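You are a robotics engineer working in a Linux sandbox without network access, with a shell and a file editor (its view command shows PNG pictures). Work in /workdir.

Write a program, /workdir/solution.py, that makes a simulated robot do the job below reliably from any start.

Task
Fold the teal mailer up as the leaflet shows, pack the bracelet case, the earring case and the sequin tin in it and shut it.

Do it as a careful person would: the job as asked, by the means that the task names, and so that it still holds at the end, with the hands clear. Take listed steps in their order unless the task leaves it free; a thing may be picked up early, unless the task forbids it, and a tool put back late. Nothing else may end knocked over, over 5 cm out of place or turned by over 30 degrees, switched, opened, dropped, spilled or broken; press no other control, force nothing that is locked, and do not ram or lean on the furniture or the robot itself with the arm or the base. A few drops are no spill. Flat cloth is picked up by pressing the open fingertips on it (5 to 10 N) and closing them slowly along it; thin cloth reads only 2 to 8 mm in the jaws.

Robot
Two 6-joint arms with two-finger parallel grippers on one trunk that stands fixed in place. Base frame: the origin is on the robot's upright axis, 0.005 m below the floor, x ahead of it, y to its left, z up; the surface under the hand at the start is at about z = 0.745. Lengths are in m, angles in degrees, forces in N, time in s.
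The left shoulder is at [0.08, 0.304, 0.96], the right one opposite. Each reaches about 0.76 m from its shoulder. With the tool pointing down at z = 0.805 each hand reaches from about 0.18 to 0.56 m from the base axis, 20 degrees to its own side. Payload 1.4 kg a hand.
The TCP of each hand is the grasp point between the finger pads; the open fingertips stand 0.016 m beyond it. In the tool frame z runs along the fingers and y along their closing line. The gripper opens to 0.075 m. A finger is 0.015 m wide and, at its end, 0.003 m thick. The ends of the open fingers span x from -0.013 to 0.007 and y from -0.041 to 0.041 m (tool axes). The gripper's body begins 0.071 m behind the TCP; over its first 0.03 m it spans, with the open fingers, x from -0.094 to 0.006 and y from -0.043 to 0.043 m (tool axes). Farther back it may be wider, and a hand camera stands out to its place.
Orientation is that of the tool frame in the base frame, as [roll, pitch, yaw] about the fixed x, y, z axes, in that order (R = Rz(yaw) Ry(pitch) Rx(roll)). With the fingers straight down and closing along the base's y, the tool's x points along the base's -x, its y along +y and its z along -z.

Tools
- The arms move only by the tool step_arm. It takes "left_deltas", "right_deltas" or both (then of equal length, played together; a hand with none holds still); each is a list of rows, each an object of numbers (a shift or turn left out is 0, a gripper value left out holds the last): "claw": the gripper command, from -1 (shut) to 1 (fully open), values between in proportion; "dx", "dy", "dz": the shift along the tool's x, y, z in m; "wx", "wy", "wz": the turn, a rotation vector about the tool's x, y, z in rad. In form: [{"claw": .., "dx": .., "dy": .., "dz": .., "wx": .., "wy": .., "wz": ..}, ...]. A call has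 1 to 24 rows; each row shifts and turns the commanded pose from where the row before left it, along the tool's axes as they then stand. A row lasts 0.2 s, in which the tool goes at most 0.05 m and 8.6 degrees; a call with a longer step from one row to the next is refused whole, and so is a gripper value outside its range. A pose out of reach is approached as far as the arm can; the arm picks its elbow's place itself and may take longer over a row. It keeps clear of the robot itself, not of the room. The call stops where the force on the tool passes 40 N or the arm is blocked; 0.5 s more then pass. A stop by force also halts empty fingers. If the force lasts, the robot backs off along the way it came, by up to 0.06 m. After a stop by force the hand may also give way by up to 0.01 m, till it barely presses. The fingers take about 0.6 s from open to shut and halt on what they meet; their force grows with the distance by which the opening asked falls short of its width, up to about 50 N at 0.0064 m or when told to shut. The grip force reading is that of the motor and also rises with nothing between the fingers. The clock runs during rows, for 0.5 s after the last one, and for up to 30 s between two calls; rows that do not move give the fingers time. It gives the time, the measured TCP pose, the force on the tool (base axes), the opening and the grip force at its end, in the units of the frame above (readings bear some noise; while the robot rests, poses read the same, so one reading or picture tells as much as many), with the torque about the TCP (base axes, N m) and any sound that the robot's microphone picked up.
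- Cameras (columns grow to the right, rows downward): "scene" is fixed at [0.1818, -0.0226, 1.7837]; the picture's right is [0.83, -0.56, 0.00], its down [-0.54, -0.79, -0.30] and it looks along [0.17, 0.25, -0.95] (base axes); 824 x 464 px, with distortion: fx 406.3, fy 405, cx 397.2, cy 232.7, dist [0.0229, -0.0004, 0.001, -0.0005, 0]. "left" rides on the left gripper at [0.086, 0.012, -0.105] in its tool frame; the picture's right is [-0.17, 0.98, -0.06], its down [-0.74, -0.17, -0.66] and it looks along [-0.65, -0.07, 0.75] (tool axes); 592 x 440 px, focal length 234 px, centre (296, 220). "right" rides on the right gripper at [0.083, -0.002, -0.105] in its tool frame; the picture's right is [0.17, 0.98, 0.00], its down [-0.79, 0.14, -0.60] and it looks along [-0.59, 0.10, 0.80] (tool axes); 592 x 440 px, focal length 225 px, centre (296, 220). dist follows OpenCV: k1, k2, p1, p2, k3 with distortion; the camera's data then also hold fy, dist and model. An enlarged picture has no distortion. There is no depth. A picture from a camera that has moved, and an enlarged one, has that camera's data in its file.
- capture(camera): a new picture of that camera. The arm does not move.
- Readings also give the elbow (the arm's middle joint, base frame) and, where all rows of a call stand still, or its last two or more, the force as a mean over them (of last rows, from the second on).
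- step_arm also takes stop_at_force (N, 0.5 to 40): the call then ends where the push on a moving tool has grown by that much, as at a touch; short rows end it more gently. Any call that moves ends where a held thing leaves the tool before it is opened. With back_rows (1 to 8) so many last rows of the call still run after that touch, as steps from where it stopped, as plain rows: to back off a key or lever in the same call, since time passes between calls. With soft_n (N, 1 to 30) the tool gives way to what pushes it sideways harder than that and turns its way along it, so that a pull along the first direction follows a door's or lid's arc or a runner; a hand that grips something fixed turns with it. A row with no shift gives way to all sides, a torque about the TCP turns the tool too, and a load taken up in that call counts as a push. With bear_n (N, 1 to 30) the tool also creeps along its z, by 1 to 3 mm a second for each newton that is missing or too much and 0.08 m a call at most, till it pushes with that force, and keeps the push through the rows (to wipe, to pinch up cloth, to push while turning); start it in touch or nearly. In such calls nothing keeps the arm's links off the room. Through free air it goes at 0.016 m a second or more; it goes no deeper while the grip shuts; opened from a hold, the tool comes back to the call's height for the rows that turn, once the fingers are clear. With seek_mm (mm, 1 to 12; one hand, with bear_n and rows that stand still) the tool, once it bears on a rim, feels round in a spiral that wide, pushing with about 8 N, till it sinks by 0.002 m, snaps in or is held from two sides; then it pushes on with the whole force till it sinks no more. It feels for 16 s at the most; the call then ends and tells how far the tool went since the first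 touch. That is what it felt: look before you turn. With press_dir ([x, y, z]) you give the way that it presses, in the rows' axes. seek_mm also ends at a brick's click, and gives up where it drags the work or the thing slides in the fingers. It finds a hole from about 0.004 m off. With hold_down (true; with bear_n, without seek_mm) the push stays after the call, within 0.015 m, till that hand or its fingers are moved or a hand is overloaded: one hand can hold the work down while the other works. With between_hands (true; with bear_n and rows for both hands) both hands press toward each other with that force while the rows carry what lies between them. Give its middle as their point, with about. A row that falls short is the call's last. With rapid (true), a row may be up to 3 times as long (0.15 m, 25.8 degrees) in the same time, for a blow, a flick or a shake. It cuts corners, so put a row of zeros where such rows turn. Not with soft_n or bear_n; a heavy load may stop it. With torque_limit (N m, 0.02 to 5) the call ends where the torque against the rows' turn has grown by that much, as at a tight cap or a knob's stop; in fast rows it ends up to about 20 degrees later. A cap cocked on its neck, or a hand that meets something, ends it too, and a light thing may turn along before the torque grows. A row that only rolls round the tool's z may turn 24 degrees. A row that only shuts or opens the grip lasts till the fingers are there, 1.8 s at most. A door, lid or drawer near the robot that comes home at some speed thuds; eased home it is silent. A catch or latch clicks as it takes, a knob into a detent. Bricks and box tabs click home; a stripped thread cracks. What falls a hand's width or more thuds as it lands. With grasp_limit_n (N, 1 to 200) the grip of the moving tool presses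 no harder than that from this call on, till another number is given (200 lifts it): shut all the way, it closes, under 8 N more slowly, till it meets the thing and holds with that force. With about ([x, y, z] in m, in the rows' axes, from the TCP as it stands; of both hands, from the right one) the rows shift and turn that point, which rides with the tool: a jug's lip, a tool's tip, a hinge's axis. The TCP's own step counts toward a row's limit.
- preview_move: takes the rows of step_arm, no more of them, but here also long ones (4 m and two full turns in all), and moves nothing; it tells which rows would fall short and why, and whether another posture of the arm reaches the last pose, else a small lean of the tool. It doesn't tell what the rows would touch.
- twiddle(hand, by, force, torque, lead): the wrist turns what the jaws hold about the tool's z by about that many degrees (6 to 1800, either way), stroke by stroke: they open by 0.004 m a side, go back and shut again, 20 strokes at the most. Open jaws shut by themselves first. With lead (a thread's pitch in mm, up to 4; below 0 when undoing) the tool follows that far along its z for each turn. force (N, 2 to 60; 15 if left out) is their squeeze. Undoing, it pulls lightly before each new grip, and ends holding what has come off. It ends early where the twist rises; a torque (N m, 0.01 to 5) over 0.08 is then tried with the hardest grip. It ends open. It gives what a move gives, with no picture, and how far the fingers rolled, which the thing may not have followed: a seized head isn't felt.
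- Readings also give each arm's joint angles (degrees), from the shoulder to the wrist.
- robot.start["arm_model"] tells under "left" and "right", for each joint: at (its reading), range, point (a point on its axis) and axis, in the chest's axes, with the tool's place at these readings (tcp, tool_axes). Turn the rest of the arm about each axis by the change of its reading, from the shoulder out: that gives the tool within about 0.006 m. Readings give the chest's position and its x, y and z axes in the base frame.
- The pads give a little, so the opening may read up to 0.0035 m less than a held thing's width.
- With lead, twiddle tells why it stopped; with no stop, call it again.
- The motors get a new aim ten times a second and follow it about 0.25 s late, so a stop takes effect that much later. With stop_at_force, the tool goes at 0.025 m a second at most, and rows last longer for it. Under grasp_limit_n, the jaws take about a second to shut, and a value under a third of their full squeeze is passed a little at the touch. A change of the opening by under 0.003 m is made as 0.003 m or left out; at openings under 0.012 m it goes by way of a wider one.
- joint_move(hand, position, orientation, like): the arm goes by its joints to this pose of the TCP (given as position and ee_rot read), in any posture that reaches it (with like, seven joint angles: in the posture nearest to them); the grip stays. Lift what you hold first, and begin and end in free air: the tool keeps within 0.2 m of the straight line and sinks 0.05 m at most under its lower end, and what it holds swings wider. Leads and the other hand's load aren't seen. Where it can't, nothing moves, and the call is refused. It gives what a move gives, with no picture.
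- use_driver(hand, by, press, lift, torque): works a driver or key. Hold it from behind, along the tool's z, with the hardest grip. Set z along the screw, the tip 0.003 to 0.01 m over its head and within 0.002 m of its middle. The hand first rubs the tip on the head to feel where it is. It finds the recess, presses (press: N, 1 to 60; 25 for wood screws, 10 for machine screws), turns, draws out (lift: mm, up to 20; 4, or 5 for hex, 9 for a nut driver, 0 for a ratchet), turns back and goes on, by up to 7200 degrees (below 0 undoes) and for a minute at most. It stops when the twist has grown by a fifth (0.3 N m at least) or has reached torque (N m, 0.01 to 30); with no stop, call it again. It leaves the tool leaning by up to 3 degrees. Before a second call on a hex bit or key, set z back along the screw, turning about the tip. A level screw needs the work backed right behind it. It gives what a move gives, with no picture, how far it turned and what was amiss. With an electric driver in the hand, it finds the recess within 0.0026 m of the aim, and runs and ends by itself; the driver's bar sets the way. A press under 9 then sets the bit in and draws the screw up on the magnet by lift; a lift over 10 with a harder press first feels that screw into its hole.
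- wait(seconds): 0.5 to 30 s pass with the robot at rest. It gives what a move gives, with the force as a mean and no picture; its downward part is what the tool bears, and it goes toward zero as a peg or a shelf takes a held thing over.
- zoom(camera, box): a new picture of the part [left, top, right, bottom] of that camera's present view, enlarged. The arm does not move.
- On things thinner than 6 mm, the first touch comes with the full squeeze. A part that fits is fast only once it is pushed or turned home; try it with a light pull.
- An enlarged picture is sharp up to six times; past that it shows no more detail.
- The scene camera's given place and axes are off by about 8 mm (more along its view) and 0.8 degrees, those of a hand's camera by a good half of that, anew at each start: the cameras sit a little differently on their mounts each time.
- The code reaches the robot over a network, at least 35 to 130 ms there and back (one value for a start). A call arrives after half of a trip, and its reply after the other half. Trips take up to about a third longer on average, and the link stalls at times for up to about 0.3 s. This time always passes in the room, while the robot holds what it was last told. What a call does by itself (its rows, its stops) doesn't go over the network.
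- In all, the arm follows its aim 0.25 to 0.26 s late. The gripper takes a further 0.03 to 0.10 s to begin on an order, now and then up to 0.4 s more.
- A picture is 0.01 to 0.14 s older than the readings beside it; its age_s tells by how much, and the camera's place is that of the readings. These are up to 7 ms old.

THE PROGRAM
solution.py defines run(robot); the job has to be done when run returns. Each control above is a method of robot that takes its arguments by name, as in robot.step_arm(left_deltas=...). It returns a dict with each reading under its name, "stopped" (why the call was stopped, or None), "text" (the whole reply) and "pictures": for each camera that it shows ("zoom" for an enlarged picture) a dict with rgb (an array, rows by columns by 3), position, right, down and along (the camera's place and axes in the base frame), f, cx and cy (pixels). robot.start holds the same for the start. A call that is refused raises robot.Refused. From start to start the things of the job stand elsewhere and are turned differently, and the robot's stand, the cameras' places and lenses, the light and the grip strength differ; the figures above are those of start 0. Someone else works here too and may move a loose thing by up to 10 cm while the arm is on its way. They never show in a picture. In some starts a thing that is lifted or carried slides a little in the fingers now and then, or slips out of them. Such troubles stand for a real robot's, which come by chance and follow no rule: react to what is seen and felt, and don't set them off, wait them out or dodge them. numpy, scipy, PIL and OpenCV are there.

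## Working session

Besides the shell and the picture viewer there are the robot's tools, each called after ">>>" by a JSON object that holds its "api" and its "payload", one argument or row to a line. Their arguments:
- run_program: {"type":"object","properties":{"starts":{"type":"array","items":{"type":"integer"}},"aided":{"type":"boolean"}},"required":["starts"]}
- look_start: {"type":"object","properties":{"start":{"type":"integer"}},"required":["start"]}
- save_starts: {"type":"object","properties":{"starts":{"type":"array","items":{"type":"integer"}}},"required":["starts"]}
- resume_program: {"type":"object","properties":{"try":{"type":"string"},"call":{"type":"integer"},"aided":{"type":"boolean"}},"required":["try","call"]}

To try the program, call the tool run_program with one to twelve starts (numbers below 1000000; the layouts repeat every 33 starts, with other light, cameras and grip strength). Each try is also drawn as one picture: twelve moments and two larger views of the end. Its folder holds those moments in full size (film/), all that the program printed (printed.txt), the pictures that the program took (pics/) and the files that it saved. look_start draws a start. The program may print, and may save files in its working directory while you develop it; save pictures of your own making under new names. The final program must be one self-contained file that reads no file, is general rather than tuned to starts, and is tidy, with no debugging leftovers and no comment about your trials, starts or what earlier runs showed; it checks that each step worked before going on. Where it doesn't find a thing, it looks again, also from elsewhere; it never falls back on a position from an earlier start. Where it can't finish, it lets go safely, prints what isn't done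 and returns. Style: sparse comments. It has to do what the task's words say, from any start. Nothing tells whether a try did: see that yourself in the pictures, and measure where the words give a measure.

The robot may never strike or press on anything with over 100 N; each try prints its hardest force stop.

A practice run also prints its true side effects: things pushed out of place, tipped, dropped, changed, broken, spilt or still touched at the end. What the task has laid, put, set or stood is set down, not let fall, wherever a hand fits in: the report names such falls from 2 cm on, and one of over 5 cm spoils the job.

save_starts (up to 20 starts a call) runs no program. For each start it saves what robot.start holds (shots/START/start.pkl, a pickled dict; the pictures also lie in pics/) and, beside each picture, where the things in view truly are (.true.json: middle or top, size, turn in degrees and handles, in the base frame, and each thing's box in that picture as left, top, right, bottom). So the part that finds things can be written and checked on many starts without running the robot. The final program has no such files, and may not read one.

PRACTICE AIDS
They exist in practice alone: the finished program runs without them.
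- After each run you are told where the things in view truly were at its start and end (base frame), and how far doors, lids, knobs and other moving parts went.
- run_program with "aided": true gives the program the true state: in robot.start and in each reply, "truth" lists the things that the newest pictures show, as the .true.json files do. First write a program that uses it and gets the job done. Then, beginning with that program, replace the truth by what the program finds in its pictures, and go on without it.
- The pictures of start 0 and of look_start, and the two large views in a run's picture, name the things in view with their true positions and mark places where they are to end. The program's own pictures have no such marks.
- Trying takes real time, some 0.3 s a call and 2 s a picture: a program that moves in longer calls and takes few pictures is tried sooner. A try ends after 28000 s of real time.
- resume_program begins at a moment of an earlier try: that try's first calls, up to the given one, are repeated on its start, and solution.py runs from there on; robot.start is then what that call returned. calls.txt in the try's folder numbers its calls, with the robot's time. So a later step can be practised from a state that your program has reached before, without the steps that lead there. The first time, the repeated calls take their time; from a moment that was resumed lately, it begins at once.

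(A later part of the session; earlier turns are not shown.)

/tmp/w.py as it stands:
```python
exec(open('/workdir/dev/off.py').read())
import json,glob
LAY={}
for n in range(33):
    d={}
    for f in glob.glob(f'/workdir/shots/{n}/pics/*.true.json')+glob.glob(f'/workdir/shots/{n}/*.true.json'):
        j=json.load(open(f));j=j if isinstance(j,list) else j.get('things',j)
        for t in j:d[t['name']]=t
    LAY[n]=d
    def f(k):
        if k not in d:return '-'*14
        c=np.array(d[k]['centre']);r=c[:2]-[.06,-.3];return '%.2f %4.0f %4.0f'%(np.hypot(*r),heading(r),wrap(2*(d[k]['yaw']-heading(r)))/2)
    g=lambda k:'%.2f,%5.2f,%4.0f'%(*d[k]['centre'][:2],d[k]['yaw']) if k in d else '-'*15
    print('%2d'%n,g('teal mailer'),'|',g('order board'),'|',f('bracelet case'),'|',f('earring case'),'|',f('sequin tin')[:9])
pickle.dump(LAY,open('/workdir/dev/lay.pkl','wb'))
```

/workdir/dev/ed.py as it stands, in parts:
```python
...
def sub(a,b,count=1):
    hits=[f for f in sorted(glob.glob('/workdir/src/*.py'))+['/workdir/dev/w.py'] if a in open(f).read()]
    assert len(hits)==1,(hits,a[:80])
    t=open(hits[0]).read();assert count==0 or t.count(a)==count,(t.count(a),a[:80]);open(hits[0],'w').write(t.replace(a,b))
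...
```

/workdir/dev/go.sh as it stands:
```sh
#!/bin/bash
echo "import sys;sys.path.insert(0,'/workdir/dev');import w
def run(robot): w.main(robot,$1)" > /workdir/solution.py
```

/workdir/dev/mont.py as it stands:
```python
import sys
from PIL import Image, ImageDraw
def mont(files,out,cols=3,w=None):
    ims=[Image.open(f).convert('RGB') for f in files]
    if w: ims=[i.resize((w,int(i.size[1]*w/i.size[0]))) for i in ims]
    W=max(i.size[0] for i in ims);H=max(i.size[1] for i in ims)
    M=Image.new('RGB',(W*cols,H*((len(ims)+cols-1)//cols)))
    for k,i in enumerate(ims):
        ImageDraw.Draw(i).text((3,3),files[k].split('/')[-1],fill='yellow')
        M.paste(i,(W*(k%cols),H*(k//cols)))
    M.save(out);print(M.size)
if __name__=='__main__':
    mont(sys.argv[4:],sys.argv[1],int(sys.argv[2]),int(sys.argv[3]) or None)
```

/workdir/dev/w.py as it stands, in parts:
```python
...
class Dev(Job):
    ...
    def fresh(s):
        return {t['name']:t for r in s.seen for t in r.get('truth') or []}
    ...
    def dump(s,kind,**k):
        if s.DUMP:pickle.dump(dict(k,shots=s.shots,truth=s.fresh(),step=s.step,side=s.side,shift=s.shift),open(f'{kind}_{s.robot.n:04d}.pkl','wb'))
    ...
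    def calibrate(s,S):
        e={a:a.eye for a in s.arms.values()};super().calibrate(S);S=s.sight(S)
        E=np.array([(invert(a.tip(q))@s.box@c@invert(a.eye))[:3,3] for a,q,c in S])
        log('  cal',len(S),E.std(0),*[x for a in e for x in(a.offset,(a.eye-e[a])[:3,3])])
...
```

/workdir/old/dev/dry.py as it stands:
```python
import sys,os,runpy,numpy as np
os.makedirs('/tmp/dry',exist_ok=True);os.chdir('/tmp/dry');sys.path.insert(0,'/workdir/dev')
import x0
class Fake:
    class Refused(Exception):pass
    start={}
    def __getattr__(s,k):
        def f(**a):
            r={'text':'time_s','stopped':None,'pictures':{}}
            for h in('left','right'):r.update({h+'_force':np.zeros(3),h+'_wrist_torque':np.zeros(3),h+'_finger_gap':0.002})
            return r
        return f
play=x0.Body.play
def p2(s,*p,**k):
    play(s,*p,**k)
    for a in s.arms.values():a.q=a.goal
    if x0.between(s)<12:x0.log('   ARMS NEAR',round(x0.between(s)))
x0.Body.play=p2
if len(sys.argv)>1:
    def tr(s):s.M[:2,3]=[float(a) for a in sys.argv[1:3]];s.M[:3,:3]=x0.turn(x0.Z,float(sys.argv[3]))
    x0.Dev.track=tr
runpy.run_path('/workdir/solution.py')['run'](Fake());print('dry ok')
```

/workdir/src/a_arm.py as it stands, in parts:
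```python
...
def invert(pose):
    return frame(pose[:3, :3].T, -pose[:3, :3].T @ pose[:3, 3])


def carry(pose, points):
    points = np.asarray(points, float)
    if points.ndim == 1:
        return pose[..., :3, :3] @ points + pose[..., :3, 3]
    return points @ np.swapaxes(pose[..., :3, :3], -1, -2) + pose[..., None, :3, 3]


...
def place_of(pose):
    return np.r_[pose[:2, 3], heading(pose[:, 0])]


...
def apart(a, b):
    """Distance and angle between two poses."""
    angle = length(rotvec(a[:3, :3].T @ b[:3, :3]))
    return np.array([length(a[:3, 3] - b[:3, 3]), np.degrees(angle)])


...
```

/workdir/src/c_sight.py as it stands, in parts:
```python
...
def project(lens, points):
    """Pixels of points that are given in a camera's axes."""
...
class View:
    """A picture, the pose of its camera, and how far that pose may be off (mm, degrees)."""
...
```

View /workdir/dev/a.png

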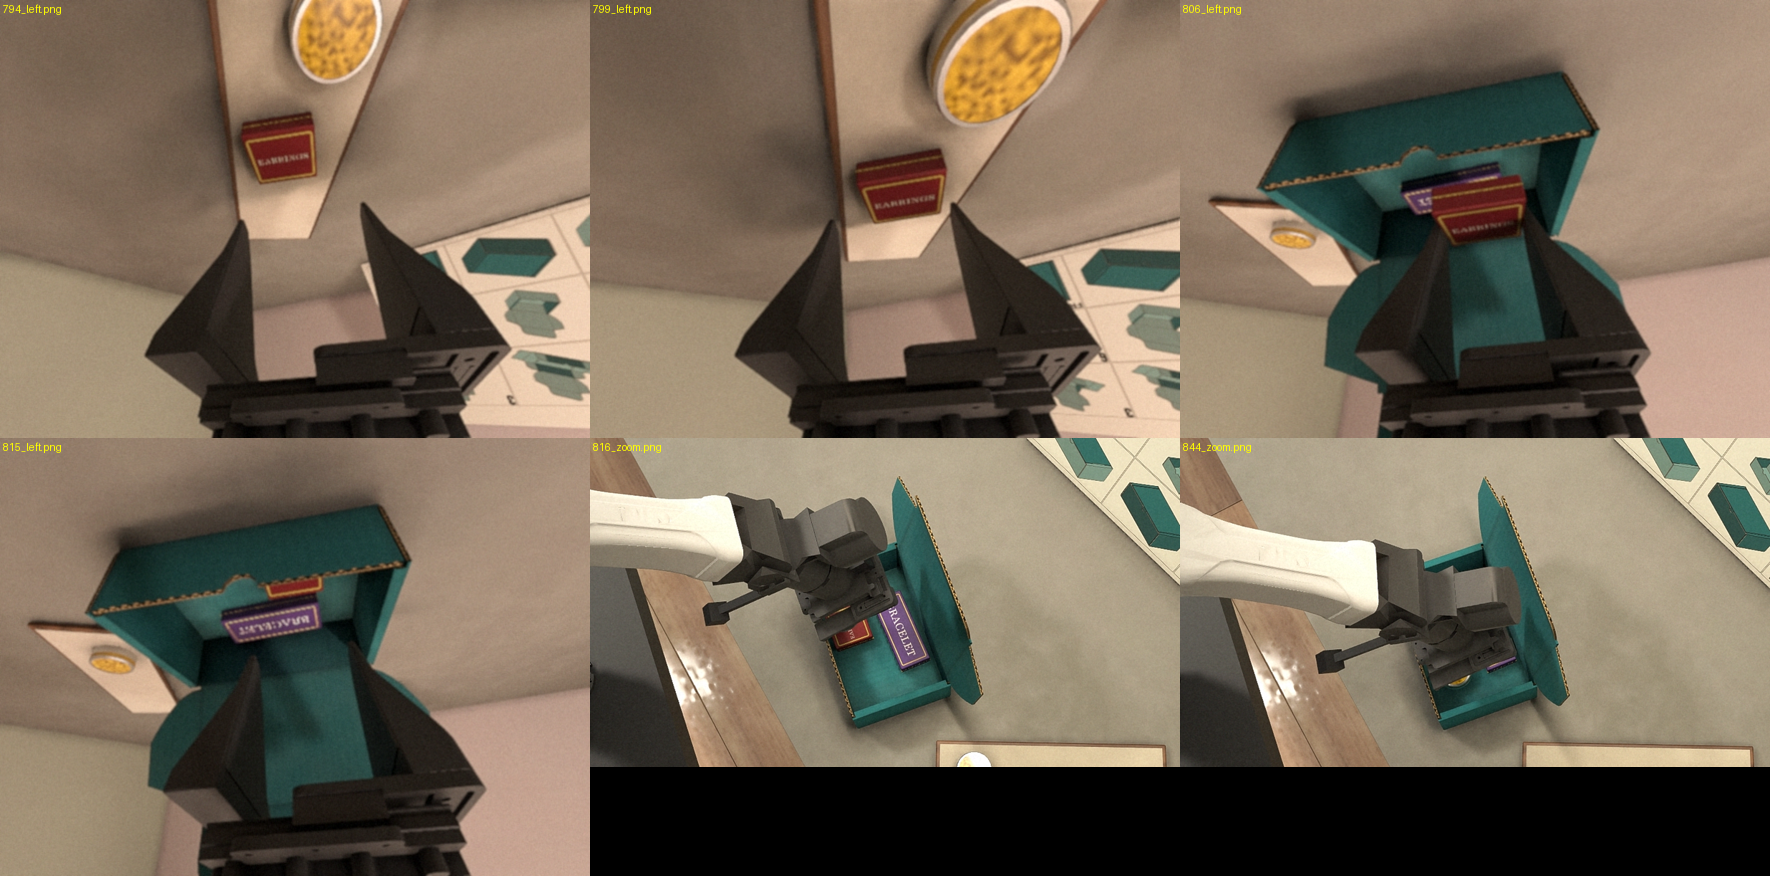

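```bash
cd /workdir && R=runs/121_start30/pics; ls $R | grep png | head -20 | tr '\n' ' '; python3 dev/mont.py dev/a.png 4 460 $(ls $R/*.png | head -16 | tail -13); cat src/a_arm.py | sed -n 1,415p
```

```text
000_left.png 000_right.png 000_scene.png 003_scene.png 007_left.png 009_left.png 012_left.png 014_left.png 017_left.png 018_scene.png 022_right.png 024_right.png 027_right.png 029_right.png 032_right.png 033_scene.png 036_scene.png 040_scene.png 043_left.png 045_left.png (1840, 1364)
"""Fold a roll-end mailer, pack three things in it and shut it. Lengths are in mm, angles in degrees."""
from contextlib import suppress
from functools import partial
from itertools import product

import cv2
import numpy as np
from scipy.ndimage import grey_erosion
from scipy.optimize import least_squares
from scipy.spatial import cKDTree
from scipy.spatial.distance import cdist
from scipy.spatial.transform import Rotation

METRE = 1000.0
X, Y, Z = np.eye(3)
SIGN = {"left": -1, "right": 1}


class Trouble(Exception):
    """A step did not work."""


class Slipped(Trouble):
    """What the jaws held has left them."""


# ---------------------------------------------------------------- geometry

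def sin(degrees):
    return np.sin(np.radians(degrees))


def cos(degrees):
    return np.cos(np.radians(degrees))


def length(vectors):
    return np.linalg.norm(vectors, axis=-1)


def unit(vectors):
    vectors = np.asarray(vectors, float)
    return vectors / np.maximum(length(vectors)[..., None], 1e-12)


def heading(vector):
    return np.degrees(np.arctan2(vector[1], vector[0]))


def wrap(degrees):
    return (degrees + 180) % 360 - 180


def spin(vector):
    return cv2.Rodrigues(np.asarray(vector, float))[0]


def turn(axis, degrees):
    """Rotation matrices about one axis, for one angle or an array of them."""
    x, y, z = axis
    cross = np.array([[0, -z, y], [z, 0, -x], [-y, x, 0]])
    degrees = np.asarray(degrees, float)[..., None, None]
    return np.eye(3) + sin(degrees) * cross + (1 - cos(degrees)) * (cross @ cross)


def rotvec(matrix):
    return Rotation.from_matrix(matrix).as_rotvec()


def frame(rotation=np.eye(3), origin=(0, 0, 0)):
    pose = np.zeros(np.broadcast_shapes(np.shape(rotation)[:-2], np.shape(origin)[:-1]) + (4, 4))
    pose[..., :3, :3], pose[..., :3, 3], pose[..., 3, 3] = rotation, origin, 1
    return pose


def invert(pose):
    return frame(pose[:3, :3].T, -pose[:3, :3].T @ pose[:3, 3])


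def carry(pose, points):
    points = np.asarray(points, float)
    if points.ndim == 1:
        return pose[..., :3, :3] @ points + pose[..., :3, 3]
    return points @ np.swapaxes(pose[..., :3, :3], -1, -2) + pose[..., None, :3, 3]


def about(point, rotation):
    return frame(rotation, point - rotation @ point)


def moved(pose, x=0.0, y=0.0, z=0.0):
    return frame(origin=(x, y, z)) @ pose


def level(x, y, yaw, z=0.0):
    return frame(turn(Z, yaw), np.stack(np.broadcast_arrays(x, y, z), -1))


def place_of(pose):
    return np.r_[pose[:2, 3], heading(pose[:, 0])]


def nudge(change):
    """A small change of pose, given as a shift and a turn."""
    return frame(spin(np.radians(change[3:])), change[:3])


def backed(pose, distance):
    return pose @ frame(origin=-distance * Z)


def blend(a, b, share):
    step = rotvec(a[:3, :3].T @ b[:3, :3]) * share
    return frame(a[:3, :3] @ spin(step), a[:3, 3] + (b[:3, 3] - a[:3, 3]) * share)


def apart(a, b):
    """Distance and angle between two poses."""
    angle = length(rotvec(a[:3, :3].T @ b[:3, :3]))
    return np.array([length(a[:3, 3] - b[:3, 3]), np.degrees(angle)])


def attitude(camera_side, lean_x=0.0, lean_y=0.0):
    """Fingers down, camera toward that heading, wrist leaning toward x and y."""
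    return spin(np.radians([-lean_y, lean_x, 0.0])) @ turn(Z, camera_side) @ turn(X, 180)


def straddle(point, rotation, gap, toward):
    """The pose with one fingertip at the point and the other one on the given side of it."""
    jaws = rotation[:, 1]
    return frame(rotation, point + jaws * np.sign(jaws @ toward) * gap / 2)


def placed(axes, poses):
    """Poses of a hand, given in axes that may be mirrored."""
    return axes @ poses @ np.diag([1, np.sign(np.linalg.det(axes).sum()), 1, 1])


def camera_pose(picture):
    axes = np.c_[picture["right"], picture["down"], picture["along"]]
    return frame(spin(rotvec(axes)), METRE * np.array(picture["position"]))


# --------------------------------------------------------------------- arm

JOINTS = [0, 1, 3, 4, 5, 6]
TIP = frame(origin=(-1, 0, 16))
OPEN, NARROW = 75.0, 3.0
WRIST, WRIST_LINK = np.array([-43.0, 0, -182]), 74.0
PLAY = np.array([0.28, 0.7, 0.65, 0.5, 0.48, 0.4])
STIFFNESS = np.radians([80, 80, 85, 14, 11, 11]) * METRE
LEAD = np.array([6, 6, 6, 14, 14, 8])
# Balls as x, y, z and radius: those that the robot keeps off its body, then the hand's real shape.
GUARD = np.array([[-4, 36, -20, 40], [-4, -36, -20, 40], [-7, 48, -72, 44], [-7, -48, -72, 44],
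                  [-80, 49, -79, 43], [-80, -49, -79, 43], [-52, 0, -135, 61], [-44, 0, -217, 55],
                  [89, 5, -137, 38]])
FINGER = np.array([[0, 2, -4, 5], [-3, 3, -15, 8], [-8, 5, -28, 12], [-4, 9, -45, 12], [-28, 8, -45, 12],
                   [-6, 14, -68, 17], [-35, 14, -65, 16], [-58, 14, -66, 16], [-82, 14, -73, 16]])
PALM = np.array([[-15, 28, -92, 21], [-15, -28, -92, 21], [-75, 28, -92, 21], [-75, -28, -92, 21],
                 [-44, 0, -122, 38], [-44, 0, -178, 55], [98, 5, -131, 27], [25, 0, -135, 14], [55, 0, -135, 14]])
RADII = np.r_[FINGER[:, 3], FINGER[:, 3], PALM[:, 3], 42, 55, [42] * 4, [45] * 3]


class Arm:
    """Kinematics of one arm, as read from its motors and as it truly stands."""

    def __init__(self, name, start):
        model = start["arm_model"][name]
        chest = np.array(start["chest position"])
        self.name, self.sign = name, SIGN[name]
        self.home = np.array(model["at"])[JOINTS]
        self.limits = np.array(model["range"], float)[JOINTS] + [3, -3]
        self.limits[2, 0] = 22
        self.points = METRE * (np.array(model["point"])[JOINTS] + chest)
        self.axes = unit(np.array(model["axis"])[JOINTS])
        self.tool = frame(spin(rotvec(np.array(model["tool_axes"]).T)), METRE * (model["tcp"] + chest))
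        self.home_shape = self.shape(self.tool @ TIP)
        self.sense = np.sign(self.shape(self.chain(self.home + 0.5)[0] @ TIP) - self.home_shape)
        self.offset = np.zeros(6)
        self.sag = np.array([0, -1.43, 0, -1.15, 0, 0]) / METRE
        read = Rotation.from_euler("xyz", start[name + "_ee_rot"], degrees=True).as_matrix()
        read = frame(read, METRE * np.array(start[name + "_position"]))
        self.eye = invert(read @ TIP) @ camera_pose(start["pictures"][name])
        self.q, self.goal = self.home.copy(), self.home.copy()
        self.slack, self.load = np.zeros(6), np.zeros(9)
        self.command, self.gap = self.tool.copy(), OPEN

    def chain(self, q):
        """The TCP's pose and each joint's point and axis."""
        pose, points, axes = frame(origin=np.zeros(q.shape[:-1] + (3,))), [], []
        for i, (point, axis) in enumerate(zip(self.points, self.axes)):
            points.append(carry(pose, point))
            axes.append(pose[..., :3, :3] @ axis)
            pose = pose @ about(point, turn(axis, q[..., i] - self.home[i]))
        return pose @ self.tool, np.stack(points, -2), np.stack(axes, -2)

    def tip(self, q=None):
        """The true pose of the point between the fingertips."""
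        q = self.q if q is None else q
        _, points, axes = self.chain(q)
        lever = points[..., 5:, :] - points
        droop = self.sag * (axes[..., 0] * lever[..., 1] - axes[..., 1] * lever[..., 0])
        return self.chain(q + self.offset + droop)[0] @ TIP

    def balls(self, q, gap):
        """The middles of the balls that stand for the whole arm."""
        pose, points, axes = self.chain(q + self.offset)
        finger = FINGER[:, :3] + gap / 2 * Y
        hand = carry(pose @ TIP, np.vstack([finger, finger * [1, -1, 1], PALM[:, :3]]))
        shoulder, elbow, wrist = (points[..., i:i + 1, :] for i in (1, 2, 3))
        outward = axes[..., 4:5, :] * np.sign(self.axes[4] @ (self.points[4] - self.points[0]))
        motor = carry(pose @ TIP, [WRIST]) + 55 * outward
        share = np.arange(5)[:, None] / 4
        return np.concatenate([hand, motor, wrist + share * (elbow - wrist),
                               elbow + share[1:4] * (shoulder - elbow)], -2)

    def bearing(self, point):
        return heading(point - self.points[0])

    def shape(self, poses):
        """The six angles of the links for these fingertip poses. The elbow's is negative beyond full stretch."""
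        upper, fore = length(np.diff(self.points[1:4], axis=0))
        reach = carry(poses, WRIST) - self.points[0]
        base = np.arctan2(reach[..., 1], reach[..., 0])
        out = np.stack([np.cos(base), np.sin(base), 0 * base], -1)
        aside = np.cross(Z, out)
        x, y, z = np.moveaxis(poses[..., :3, :3], -1, 0)
        pitch = np.arctan2((z * out).sum(-1), -z[..., 2])
        shoulder = self.points[1] - self.points[0]
        ahead = (reach * out).sum(-1) - length(shoulder[:2]) - WRIST_LINK * np.sin(pitch)
        above = reach[..., 2] - shoulder[2] + WRIST_LINK * np.cos(pitch)
        stretch = (ahead ** 2 + above ** 2 - upper ** 2 - fore ** 2) / (2 * upper * fore)
        elbow, beyond = np.arccos(np.clip(stretch, -1, 1)), np.arccosh(np.maximum(stretch, 1))
        rise = np.arctan2(above, ahead) + np.arctan2(fore * np.sin(elbow), upper + fore * np.cos(elbow))
        x, y, z = ((axis * aside).sum(-1) for axis in (x, y, z))
        angles = [base, rise, elbow - beyond, rise - elbow - pitch, np.arcsin(z.clip(-1, 1)), np.arctan2(x, y)]
        return np.degrees(np.stack(angles, -1))

    def inverse(self, poses):
        return self.home + self.sense * (self.shape(poses) - self.home_shape) - self.offset

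    def eased(self, pose):
        """The pose, leant about the fingertips as far as it takes to bring it within reach."""
        aside = unit(np.cross(Z, pose[:3, 3] - self.points[0]))
        leans = np.arange(-20, 21)
        poses = frame(turn(aside, leans) @ pose[:3, :3], pose[:3, 3])
        return poses[np.argmax(np.minimum(self.ease(poses), 0) - np.abs(leans) / 4)]

    def solve(self, pose):
        """Joint readings at which the fingertips truly have this pose, or nearly so at a joint's end."""
        if self.ease(pose) < 0:
            pose = self.eased(pose)
            if self.ease(pose) < -8:
                raise Trouble(f"the {self.name} hand cannot reach {pose[:3, 3].round().tolist()}")
        q = wanted = self.inverse(pose)
        for _ in range(2):
            q = q + wanted - self.inverse(self.tip(q))
        return np.clip(q, *self.limits.T)

    @staticmethod
    def leeway(poses, margin=0):
        """How far the hand stays from the robot's body, with an added margin to the beam in front of it."""
        x, y, z = np.moveaxis(carry(poses, GUARD[:, :3]), -1, 0)
        beam = length(np.maximum(np.stack([x - 140 - margin, np.abs(z - 823) - 25, np.abs(y) - 420], -1), 0))
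        mount = np.hypot(np.maximum(np.hypot(x - 60, np.abs(y) - 300) - 40, 0), np.maximum(z - 970, 0))
        return (np.minimum(np.minimum(beam, mount), np.hypot(x, y)) - GUARD[:, 3]).min(-1)

    def ease(self, poses, margin=0):
        """How far poses stay from the joints' ends (degrees), from full stretch and from the robot's body (mm)."""
        q = self.inverse(poses)
        low, high = q - self.limits[:, 0], self.limits[:, 1] - q
        elbow = low[..., 2] + 8
        low[..., 2] = elbow ** 2 / np.where(elbow > 0, 80, -160) - 0.8
        return np.minimum(np.minimum(low, high).min(-1), self.leeway(poses, margin) - 8)

    def take_up(self, motion):
        """Note against which side of its friction each joint has to be driven."""
        self.slack = np.clip(self.slack + motion / 0.12, -1, 1)

    def order(self, q, load):
        """The pose to command so that the soft joints settle at q.

        The load is the force to exert, followed by a learnt lead for each joint.
        """
        self.take_up(q - self.goal)
        self.goal, self.load = q, load
        now, points, axes = self.chain(q)
        torque = np.cross(axes, (now @ TIP)[:3, 3] - points) @ load[:3]
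        margin = np.array([2.5, 2.5, 6, 2.5, 2.5, 2.5])
        aims = q + np.outer(np.linspace(1, 0, 9), PLAY * self.slack + torque / STIFFNESS + load[3:])
        poses = self.chain(np.clip(aims, self.limits[:, 0] - margin, self.limits[:, 1] + margin))[0]
        return poses[np.argmax(np.minimum(self.leeway(poses @ TIP), 0))]

    def row(self, pose, gap):
        step = invert(self.command) @ pose
        self.command, self.gap = pose, gap
        values = np.r_[step[:3, 3] / METRE, rotvec(step[:3, :3]), np.clip(2 * gap / OPEN - 1, -1, 1)]
        return dict(zip(("dx", "dy", "dz", "wx", "wy", "wz", "claw"), values.round(8).tolist()))


class Path:
    """Planned rows of one arm, each as joint readings, load and opening. Its aims are given in some axes."""

    def __init__(self, arm, axes=np.eye(4)):
        self.arm, self.axes, self.rows = arm, axes, []
        self.q, self.load, self.gap = arm.goal, arm.load, arm.gap

    @property
    def pose(self):
        return placed(invert(self.axes), self.arm.tip(self.q))

    def add(self, postures, force=None, gap=None, relax=False):
        load = np.zeros(9) if relax else self.load.copy()
        if force is not None:
            load[:3] = self.axes[:3, :3] @ force
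        gap = self.gap if gap is None else gap
        for i, q in enumerate(postures, 1):
            self.rows.append((q, self.load + (load - self.load) * i / len(postures), gap))
        self.q, self.load, self.gap = postures[-1], load, gap
        return self

    def line(self, pose, step=20, rows=1, **options):
        begin = self.pose
        count = max(rows, int(np.ceil(max(apart(begin, pose) / [step, 7.5]))))
        poses = [placed(self.axes, blend(begin, pose, i / count)) for i in range(1, count + 1)]
        return self.add([self.arm.solve(pose) for pose in poses], **options)

    def shift(self, x=0.0, y=0.0, z=0.0, **options):
        return self.line(moved(self.pose, x, y, z), **options)

    def back(self, distance, **options):
        return self.line(backed(self.pose, distance), **options)

    def stay(self, rows=1, **options):
        return self.add([self.q] * rows, **options)

    def jaws(self, gap):
        """Stand still till the jaws have this opening or meet something."""
        return self.stay().stay(2, gap=gap)

    def unload(self, rows=3):
        """Stop pushing, where the hand has really got to."""
        return self.add(list(np.linspace(self.q, self.arm.q, rows + 1)[1:]), relax=True)

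    def swing(self, end, gap=None):
        """Go by the joints, through free air."""
        marks = self.arm.tip(np.linspace(self.q, end, 7))
        spans = np.array([apart(a, b) for a, b in zip(marks, marks[1:])]) / [32, 6.8]
        count = max(1, int(np.ceil(6 * spans.max())))
        return self.add(list(np.linspace(self.q, end, count + 1)[1:]), gap=gap, relax=True)


class Body:
    """Both arms, and the calls that move them."""

    def __init__(self, robot):
        self.robot = robot
        self.arms = {name: Arm(name, robot.start) for name in SIGN}
        self.left, self.right = self.arms["left"], self.arms["right"]
        self.reply = robot.start
        self.clicked = False
        self.settle(self.left)
        self.settle(self.right)

    def other(self, arm):
        return self.left if arm is self.right else self.right

    def opening(self, arm):
        return METRE * self.reply[arm.name + "_finger_gap"]

    def note(self, reply):
        self.reply = reply
        self.clicked |= "click" in reply["text"]
        for name, arm in self.arms.items():
            arm.q = np.array(reply[name + "_joint angles"])[JOINTS]

    def settle(self, arm):
        """Make the commanded pose known again: it becomes the present one."""
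        pose = arm.chain(arm.q)[0]
        angles = Rotation.from_matrix(pose[:3, :3]).as_euler("xyz", degrees=True)
        with suppress(self.robot.Refused):
            self.note(self.robot.joint_move(hand=arm.name, position=(pose[:3, 3] / METRE).tolist(),
                                            orientation=angles.tolist()))
        arm.command, arm.goal = pose, arm.q.copy()
        arm.slack, arm.load = np.zeros(6), np.zeros(9)

    def play(self, path, **options):
        arm, rows = path.arm, []
        for q, load, gap in path.rows:
            begin, end = arm.command, arm.order(q, load)
            parts = int(max(apart(begin, end) / [49, 8.5])) + 1
            rows += [arm.row(blend(begin, end, k / parts), gap) for k in range(1, parts + 1)]
        for first in range(0, len(rows), 24):
            try:
                self.note(self.robot.step_arm(**{arm.name + "_deltas": rows[first:first + 24]}, **options))
                fault = self.reply["stopped"] or "out of reach" in self.reply["text"] and "an arm fell short"
            except self.robot.Refused as refusal:
                fault = str(refusal)
            if fault:
                self.settle(self.left)
                self.settle(self.right)
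                raise (Slipped if "left the tool" in fault else Trouble)(fault)

    def steer(self, path, within=3.0, tries=2, gain=0.8, **options):
        """Play the path, then lead each joint by what it lags behind. Gives the distance still missing."""
        arm = path.arm
        for _ in range(tries):
            self.play(path, **options)
            arm.load = np.r_[arm.load[:3], np.clip(arm.load[3:] + gain * (arm.goal - arm.q), -LEAD, LEAD)]
            arm.take_up(arm.goal - arm.q)
            miss = apart(arm.tip(), arm.tip(arm.goal))[0]
            if miss < within:
                break
            path = Path(arm).stay()
        return miss
```

View /workdir/dev/a.png

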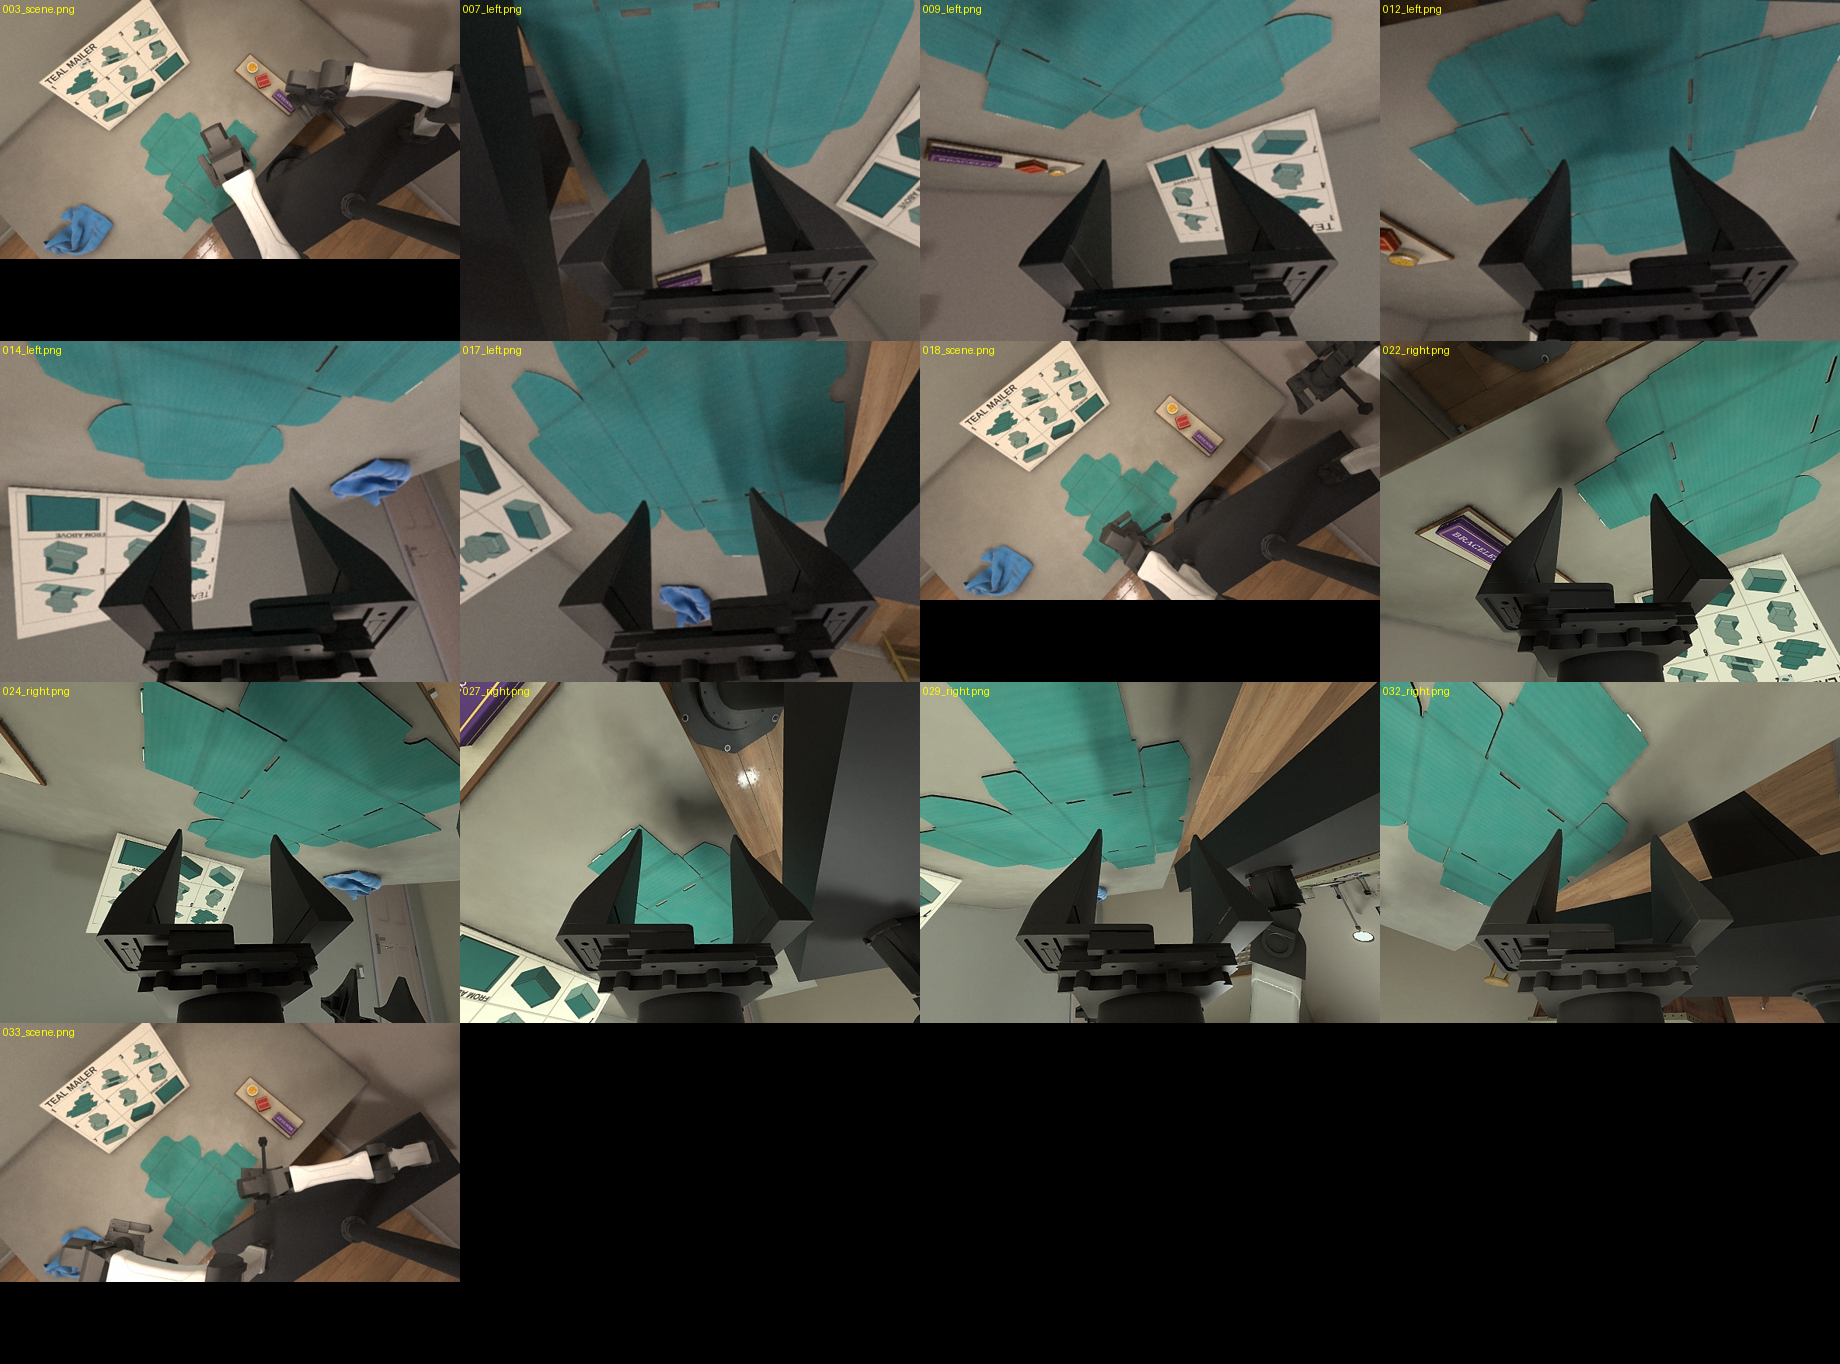

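```bash
cd /workdir && python3 - <<'E'
import re
p='dev/w.py';t=open(p).read()
t=t.replace("""        e={a:a.eye for a in s.arms.values()};super().calibrate(S)""","""        if s.DUMP:pickle.dump((s.box,s.arms,s.shots,s.fresh()),open('cal.pkl','wb'))
        e={a:a.eye for a in s.arms.values()};super().calibrate(S)""")
open(p,'w').write(t)
E
grep -n "towable\|def look" dev/dry.py; cat dev/lib.py | head -30; grep -h "cal " runs/1[12]*/log.txt | cut -c1-12 | sort | uniq -c; bash dev/go.sh "until=1,TRIES=1"
```

```text
34:    def look(s,*a,**k):
import sys,glob,pickle,json,time
sys.path.insert(0,'/workdir/dev')
for _f in sorted(glob.glob('/workdir/src/*.py')):exec(compile(open(_f).read(),_f,'exec'))
np.set_printoptions(suppress=True,precision=1,linewidth=220)
     27   cal 10 [0.
      3   cal 10 [1.
      1   cal 9 [0.8
```

>>> {"api": "run_program", "payload": {
  "starts": [30,63],
  "aided": true
}}

```text
start 30: the program ran to its end; ended at 43 s after 29 calls; force stops 0; side effects: none; picture: runs/122_start30/film.png
truly, at the start (base frame, m): teal mailer middle [0.297, 0.36, 0.745], turned -70.0 degrees; bracelet case middle [0.388, -0.035, 0.761], turned 15.0 degrees; teal mailer inside top [0.3, 0.362, 0.746], turned -70.0 degrees; earring case middle [0.5, -0.006, 0.761], turned 77.0 degrees; sequin tin middle [0.568, 0.001, 0.761], turned 180.0 degrees; teal mailer front wall middle [0.21, 0.328, 0.745], turned to 0.0 degrees (shut 90.0, open 0.0); teal mailer right front ear middle [0.253, 0.214, 0.745], turned to -0.0 degrees (shut 90.0, open 0.0); teal mailer right outer wall middle [0.342, 0.239, 0.745], turned to 0.0 degrees (shut 90.0, open 0.0); teal mailer right wall top middle [0.354, 0.206, 0.745], turned to 0.0 degrees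 (shut 90.0, open 0.0); teal mailer back wall middle [0.384, 0.393, 0.745], turned to -0.0 degrees (shut 90.0, open 0.0); teal mailer right inner wall middle [0.366, 0.174, 0.745], turned to 0.0 degrees (shut 90.0, open 0.0); teal mailer right back ear middle [0.425, 0.278, 0.745], turned to 0.0 degrees (shut 90.0, open 0.0); order board middle [0.478, -0.023, 0.748], turned 107.0 degrees; teal mailer left front ear middle [0.168, 0.443, 0.745], turned to -0.0 degrees (shut 90.0, open 0.0); teal mailer left outer wall middle [0.251, 0.482, 0.745], turned to 0.0 degrees (shut 90.0, open 0.0); teal mailer left wall top middle [0.239, 0.515, 0.745], turned to 0.0 degrees (shut 90.0, open 0.0)
truly, at the end (base frame, m): teal mailer middle [0.297, 0.36, 0.745], turned -70.0 degrees; bracelet case middle [0.388, -0.035, 0.761], turned 15.0 degrees; teal mailer inside top [0.3, 0.362, 0.746], turned -70.0 degrees; earring case middle [0.5, -0.006, 0.761], turned 77.0 degrees; sequin tin middle [0.568, 0.001, 0.761], turned 180.0 degrees; teal mailer left inner wall middle [0.227, 0.547, 0.745], turned to 0.0 degrees (shut 90.0, open 0.0); teal mailer left wall top middle [0.239, 0.515, 0.745], turned to 0.0 degrees (shut 90.0, open 0.0); teal mailer left back ear middle [0.34, 0.507, 0.745], turned to 0.0 degrees (shut 90.0, open 0.0); teal mailer left outer wall middle [0.251, 0.482, 0.745], turned to 0.0 degrees (shut 90.0, open 0.0); teal mailer left lid wing middle [0.432, 0.529, 0.745], turned to 0.0 degrees (shut 90.0, open 0.0); teal mailer left front ear middle [0.168, 0.443, 0.745], turned to -0.0 degrees (shut 90.0, open 0.0); teal mailer back wall middle [0.384, 0.393, 0.745], turned to -0.0 degrees (shut 90.0, open 0.0); teal mailer lid middle [0.47, 0.425,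 0.745], turned to 0.0 degrees (shut 90.0, open 0.0); teal mailer front wall middle [0.21, 0.328, 0.745], turned to 0.0 degrees (shut 90.0, open 0.0); teal mailer tuck flap middle [0.552, 0.455, 0.745], turned to -0.0 degrees (shut 90.0, open 0.0); teal mailer right back ear middle [0.425, 0.278, 0.745], turned to 0.0 degrees (shut 90.0, open 0.0)
truly, parts that move: teal mailer front wall turns from 90 (shut) to 0 (open) degrees: 0 at the start, 0 to 0 on the way, 0 at the end; teal mailer right front ear turns from 90 (shut) to 0 (open) degrees: -0 at the start, -0 to -0 on the way, -0 at the end; teal mailer right outer wall turns from 90 (shut) to 0 (open) degrees: 0 at the start, 0 to 0 on the way, 0 at the end; teal mailer right wall top turns from 90 (shut) to 0 (open) degrees: 0 at the start, 0 to 0 on the way, 0 at the end; teal mailer back wall turns from 90 (shut) to 0 (open) degrees: -0 at the start, -0 to -0 on the way, -0 at the end; teal mailer right inner wall turns from 90 (shut) to 0 (open) degrees: 0 at the start, 0 to 0 on the way, 0 at the end; teal mailer right back ear turns from 90 (shut) to 0 (open) degrees: 0 at the start, 0 to 0 on the way, 0 at the end; teal mailer left front ear turns from 90 (shut) to 0 (open) degrees: -0 at the start, -0 to -0 on the way, -0 at the end

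start 63: the program ran to its end; ended at 43 s after 29 calls; force stops 0; side effects: none; picture: runs/122_start63/film.png
truly, at the start (base frame, m): teal mailer middle [0.297, 0.36, 0.745], turned -70.0 degrees; bracelet case middle [0.388, -0.035, 0.761], turned 15.0 degrees; teal mailer inside top [0.3, 0.362, 0.746], turned -70.0 degrees; earring case middle [0.5, -0.006, 0.761], turned 77.0 degrees; sequin tin middle [0.568, 0.001, 0.761], turned 180.0 degrees; teal mailer front wall middle [0.21, 0.328, 0.745], turned to 0.0 degrees (shut 90.0, open 0.0); teal mailer back wall middle [0.384, 0.393, 0.745], turned to -0.0 degrees (shut 90.0, open 0.0); teal mailer left outer wall middle [0.251, 0.482, 0.745], turned to 0.0 degrees (shut 90.0, open 0.0); teal mailer right outer wall middle [0.342, 0.239, 0.745], turned to 0.0 degrees (shut 90.0, open 0.0); teal mailer left front ear middle [0.168, 0.443, 0.745], turned to -0.0 degrees (shut 90.0, open 0.0); teal mailer right front ear middle [0.253, 0.214, 0.745], turned to -0.0 degrees (shut 90.0, open 0.0); order board middle [0.478, -0.023, 0.748], turned 107.0 degrees; teal mailer left back ear middle [0.34, 0.507, 0.745], turned to 0.0 degrees (shut 90.0, open 0.0); teal mailer left wall top middle [0.239, 0.515, 0.745], turned to 0.0 degrees (shut 90.0, open 0.0); teal mailer right back ear middle [0.425, 0.278, 0.745], turned to 0.0 degrees (shut 90.0, open 0.0); teal mailer right wall top middle [0.354, 0.206, 0.745], turned to 0.0 degrees (shut 90.0, open 0.0)
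truly, at the end (base frame, m): teal mailer middle [0.297, 0.36, 0.745], turned -70.0 degrees; bracelet case middle [0.388, -0.035, 0.761], turned 15.0 degrees; teal mailer inside top [0.3, 0.362, 0.746], turned -70.0 degrees; earring case middle [0.5, -0.006, 0.761], turned 77.0 degrees; sequin tin middle [0.568, 0.001, 0.761], turned 180.0 degrees; teal mailer left inner wall middle [0.227, 0.547, 0.745], turned to 0.0 degrees (shut 90.0, open 0.0); teal mailer left wall top middle [0.239, 0.515, 0.745], turned to 0.0 degrees (shut 90.0, open 0.0); teal mailer left back ear middle [0.34, 0.507, 0.745], turned to 0.0 degrees (shut 90.0, open 0.0); teal mailer left outer wall middle [0.251, 0.482, 0.745], turned to 0.0 degrees (shut 90.0, open 0.0); teal mailer left lid wing middle [0.432, 0.529, 0.745], turned to 0.0 degrees (shut 90.0, open 0.0); teal mailer left front ear middle [0.168, 0.443, 0.745], turned to -0.0 degrees (shut 90.0, open 0.0); teal mailer back wall middle [0.384, 0.393, 0.745], turned to -0.0 degrees (shut 90.0, open 0.0); teal mailer lid middle [0.47, 0.425, 0.745], turned to 0.0 degrees (shut 90.0, open 0.0); teal mailer front wall middle [0.21, 0.328, 0.745], turned to 0.0 degrees (shut 90.0, open 0.0); teal mailer tuck flap middle [0.552, 0.455, 0.745], turned to -0.0 degrees (shut 90.0, open 0.0); teal mailer right back ear middle [0.425, 0.278, 0.745], turned to 0.0 degrees (shut 90.0, open 0.0)
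truly, parts that move: teal mailer front wall turns from 90 (shut) to 0 (open) degrees: 0 at the start, 0 to 0 on the way, 0 at the end; teal mailer back wall turns from 90 (shut) to 0 (open) degrees: -0 at the start, -0 to -0 on the way, -0 at the end; teal mailer left outer wall turns from 90 (shut) to 0 (open) degrees: 0 at the start, 0 to 0 on the way, 0 at the end; teal mailer right outer wall turns from 90 (shut) to 0 (open) degrees: 0 at the start, 0 to 0 on the way, 0 at the end; teal mailer left front ear turns from 90 (shut) to 0 (open) degrees: -0 at the start, -0 to -0 on the way, -0 at the end; teal mailer right front ear turns from 90 (shut) to 0 (open) degrees: -0 at the start, -0 to -0 on the way, -0 at the end; teal mailer left back ear turns from 90 (shut) to 0 (open) degrees: 0 at the start, 0 to 0 on the way, 0 at the end; teal mailer left wall top turns from 90 (shut) to 0 (open) degrees: 0 at the start, 0 to 0 on the way, 0 at the end
```

```bash
cd /workdir && cat runs/122_*/log.txt | cut -c1-250; cat > dev/cal.py <<'E'
exec(open('/workdir/dev/lib.py').read())
import types
w=types.ModuleType('w');w.__dict__.update(globals());sys.modules['w']=w
def load(run):
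    box,arms,shots,T=pickle.load(open(f'/workdir/runs/{run}/cal.pkl','rb'));S=[]
    for name,p,pose,doubt,grey,balls,qs in shots:
        p=dict(p,rgb=cv2.imdecode(p['rgb'],1))
        if name!='scene':S.append((arms[name],qs[name=='right'][0],View(p,pose,doubt,grey,balls+[0,0,0,2])))
    return box,arms,S,T
if __name__=='__main__':
  for run in sys.argv[1:]:
    box,arms,S,T=load(run);print(run,place_of(box),T['teal mailer']['centre']);ims=[]
    for a,q,v in S:
        f=Fit([v],box,dict.fromkeys(HINGES,0.),1.5*FLAT);print(a.name,f.matched,'%.2f'%f.share,'score %.0f'%f.score,apart(f.cameras[0],v.pose),place_of(invert(box)@f.box))
        im=v.picture['rgb'][...,::-1].copy()
        for c,P in(((0,0,255),carry(invert(v.pose)@box,EDGE)),((0,255,255),carry(invert(f.cameras[0])@f.box,EDGE))):
            for x,y in project(v.picture,P[(P[:,2]>20)&(EDGE_NEIGHBOUR<0)]):cv2.circle(im,(int(x),int(y)),1,c,-1)
        ims.append(cv2.resize(im,None,fx=.62,fy=.62,interpolation=cv2.INTER_AREA))
    cv2.imwrite('/workdir/dev/a.png',np.vstack([np.hstack(ims[:5]),np.hstack(ims[5:10])]))
E
python3 dev/cal.py 122_start63 122_start30
```

```text
[0] find the mailer #2 t=2 real=0
FAIL Trouble('the hand cameras do not see the mailer well enough') sight:92<calibrate:109<calibrate:45<survey:53<survey:37<attempt:92
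STOPPED at 0 find the mailer
[0] find the mailer #2 t=2 real=0
FAIL Trouble('the hand cameras do not see the mailer well enough') sight:92<calibrate:109<calibrate:45<survey:53<survey:37<attempt:92
STOPPED at 0 find the mailer
122_start63 [286.  358.7 -70.3] [0.297, 0.36, 0.745]
left 218 0.96 score 2 [10.7  4.9] [ 2.9 14.5  0.6]
left 247 0.97 score 19 [7.1 5. ] [ 8.9 12.9  0.7]
left 266 0.90 score 25 [3.8 4.6] [ 4.7 15.2  1.3]
left 223 0.99 score 3 [4.5 4.1] [ 2.6 14.2  0.9]
left 225 0.96 score -10 [3.4 4.8] [ 3.7 16.2  1.4]
right 96 0.65 score -18 [4.3 2.1] [-20.6   7.1  -0.4]
right 258 0.94 score 11 [3.1 4.8] [-14.5   5.7   0.1]
right 37 0.61 score -49 [5.3 0.8] [-19.9  13.3   0.5]
right 285 0.96 score 30 [3.8 4.9] [-16.1   9.3   0.7]
right 95 0.35 score -50 [5.4 3.8] [-2.8  7.8  1. ]
122_start30 [279.6 353.9 -69. ] [0.297, 0.36, 0.745]
left 177 0.97 score 1 [7.3 4.7] [-1.9 23.1 -0.7]
left 226 0.97 score 14 [6.4 4.4] [ 2.6 18.2 -1. ]
left 240 0.98 score 40 [7.2 4.6] [-0.1 19.5 -0.3]
left 195 0.98 score -9 [3.4 4.6] [-1.  15.5 -0.6]
left 207 0.95 score -6 [3.9 4.8] [ 3.3 18.  -0.1]
right 114 0.61 score -27 [6. 3.] [-22.8  19.4  -0.8]
right 63 0.20 score -142 [10.6  1.1] [ 9.7 23.7  1.5]
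right 48 0.64 score -75 [6.6 2.2] [-24.5  13.5  -2. ]
right 74 0.23 score -104 [7.1 2.4] [-8.1 20.1  1.9]
right 57 0.22 score -81 [0.8 1.5] [-0.6  3.7  1. ]
```

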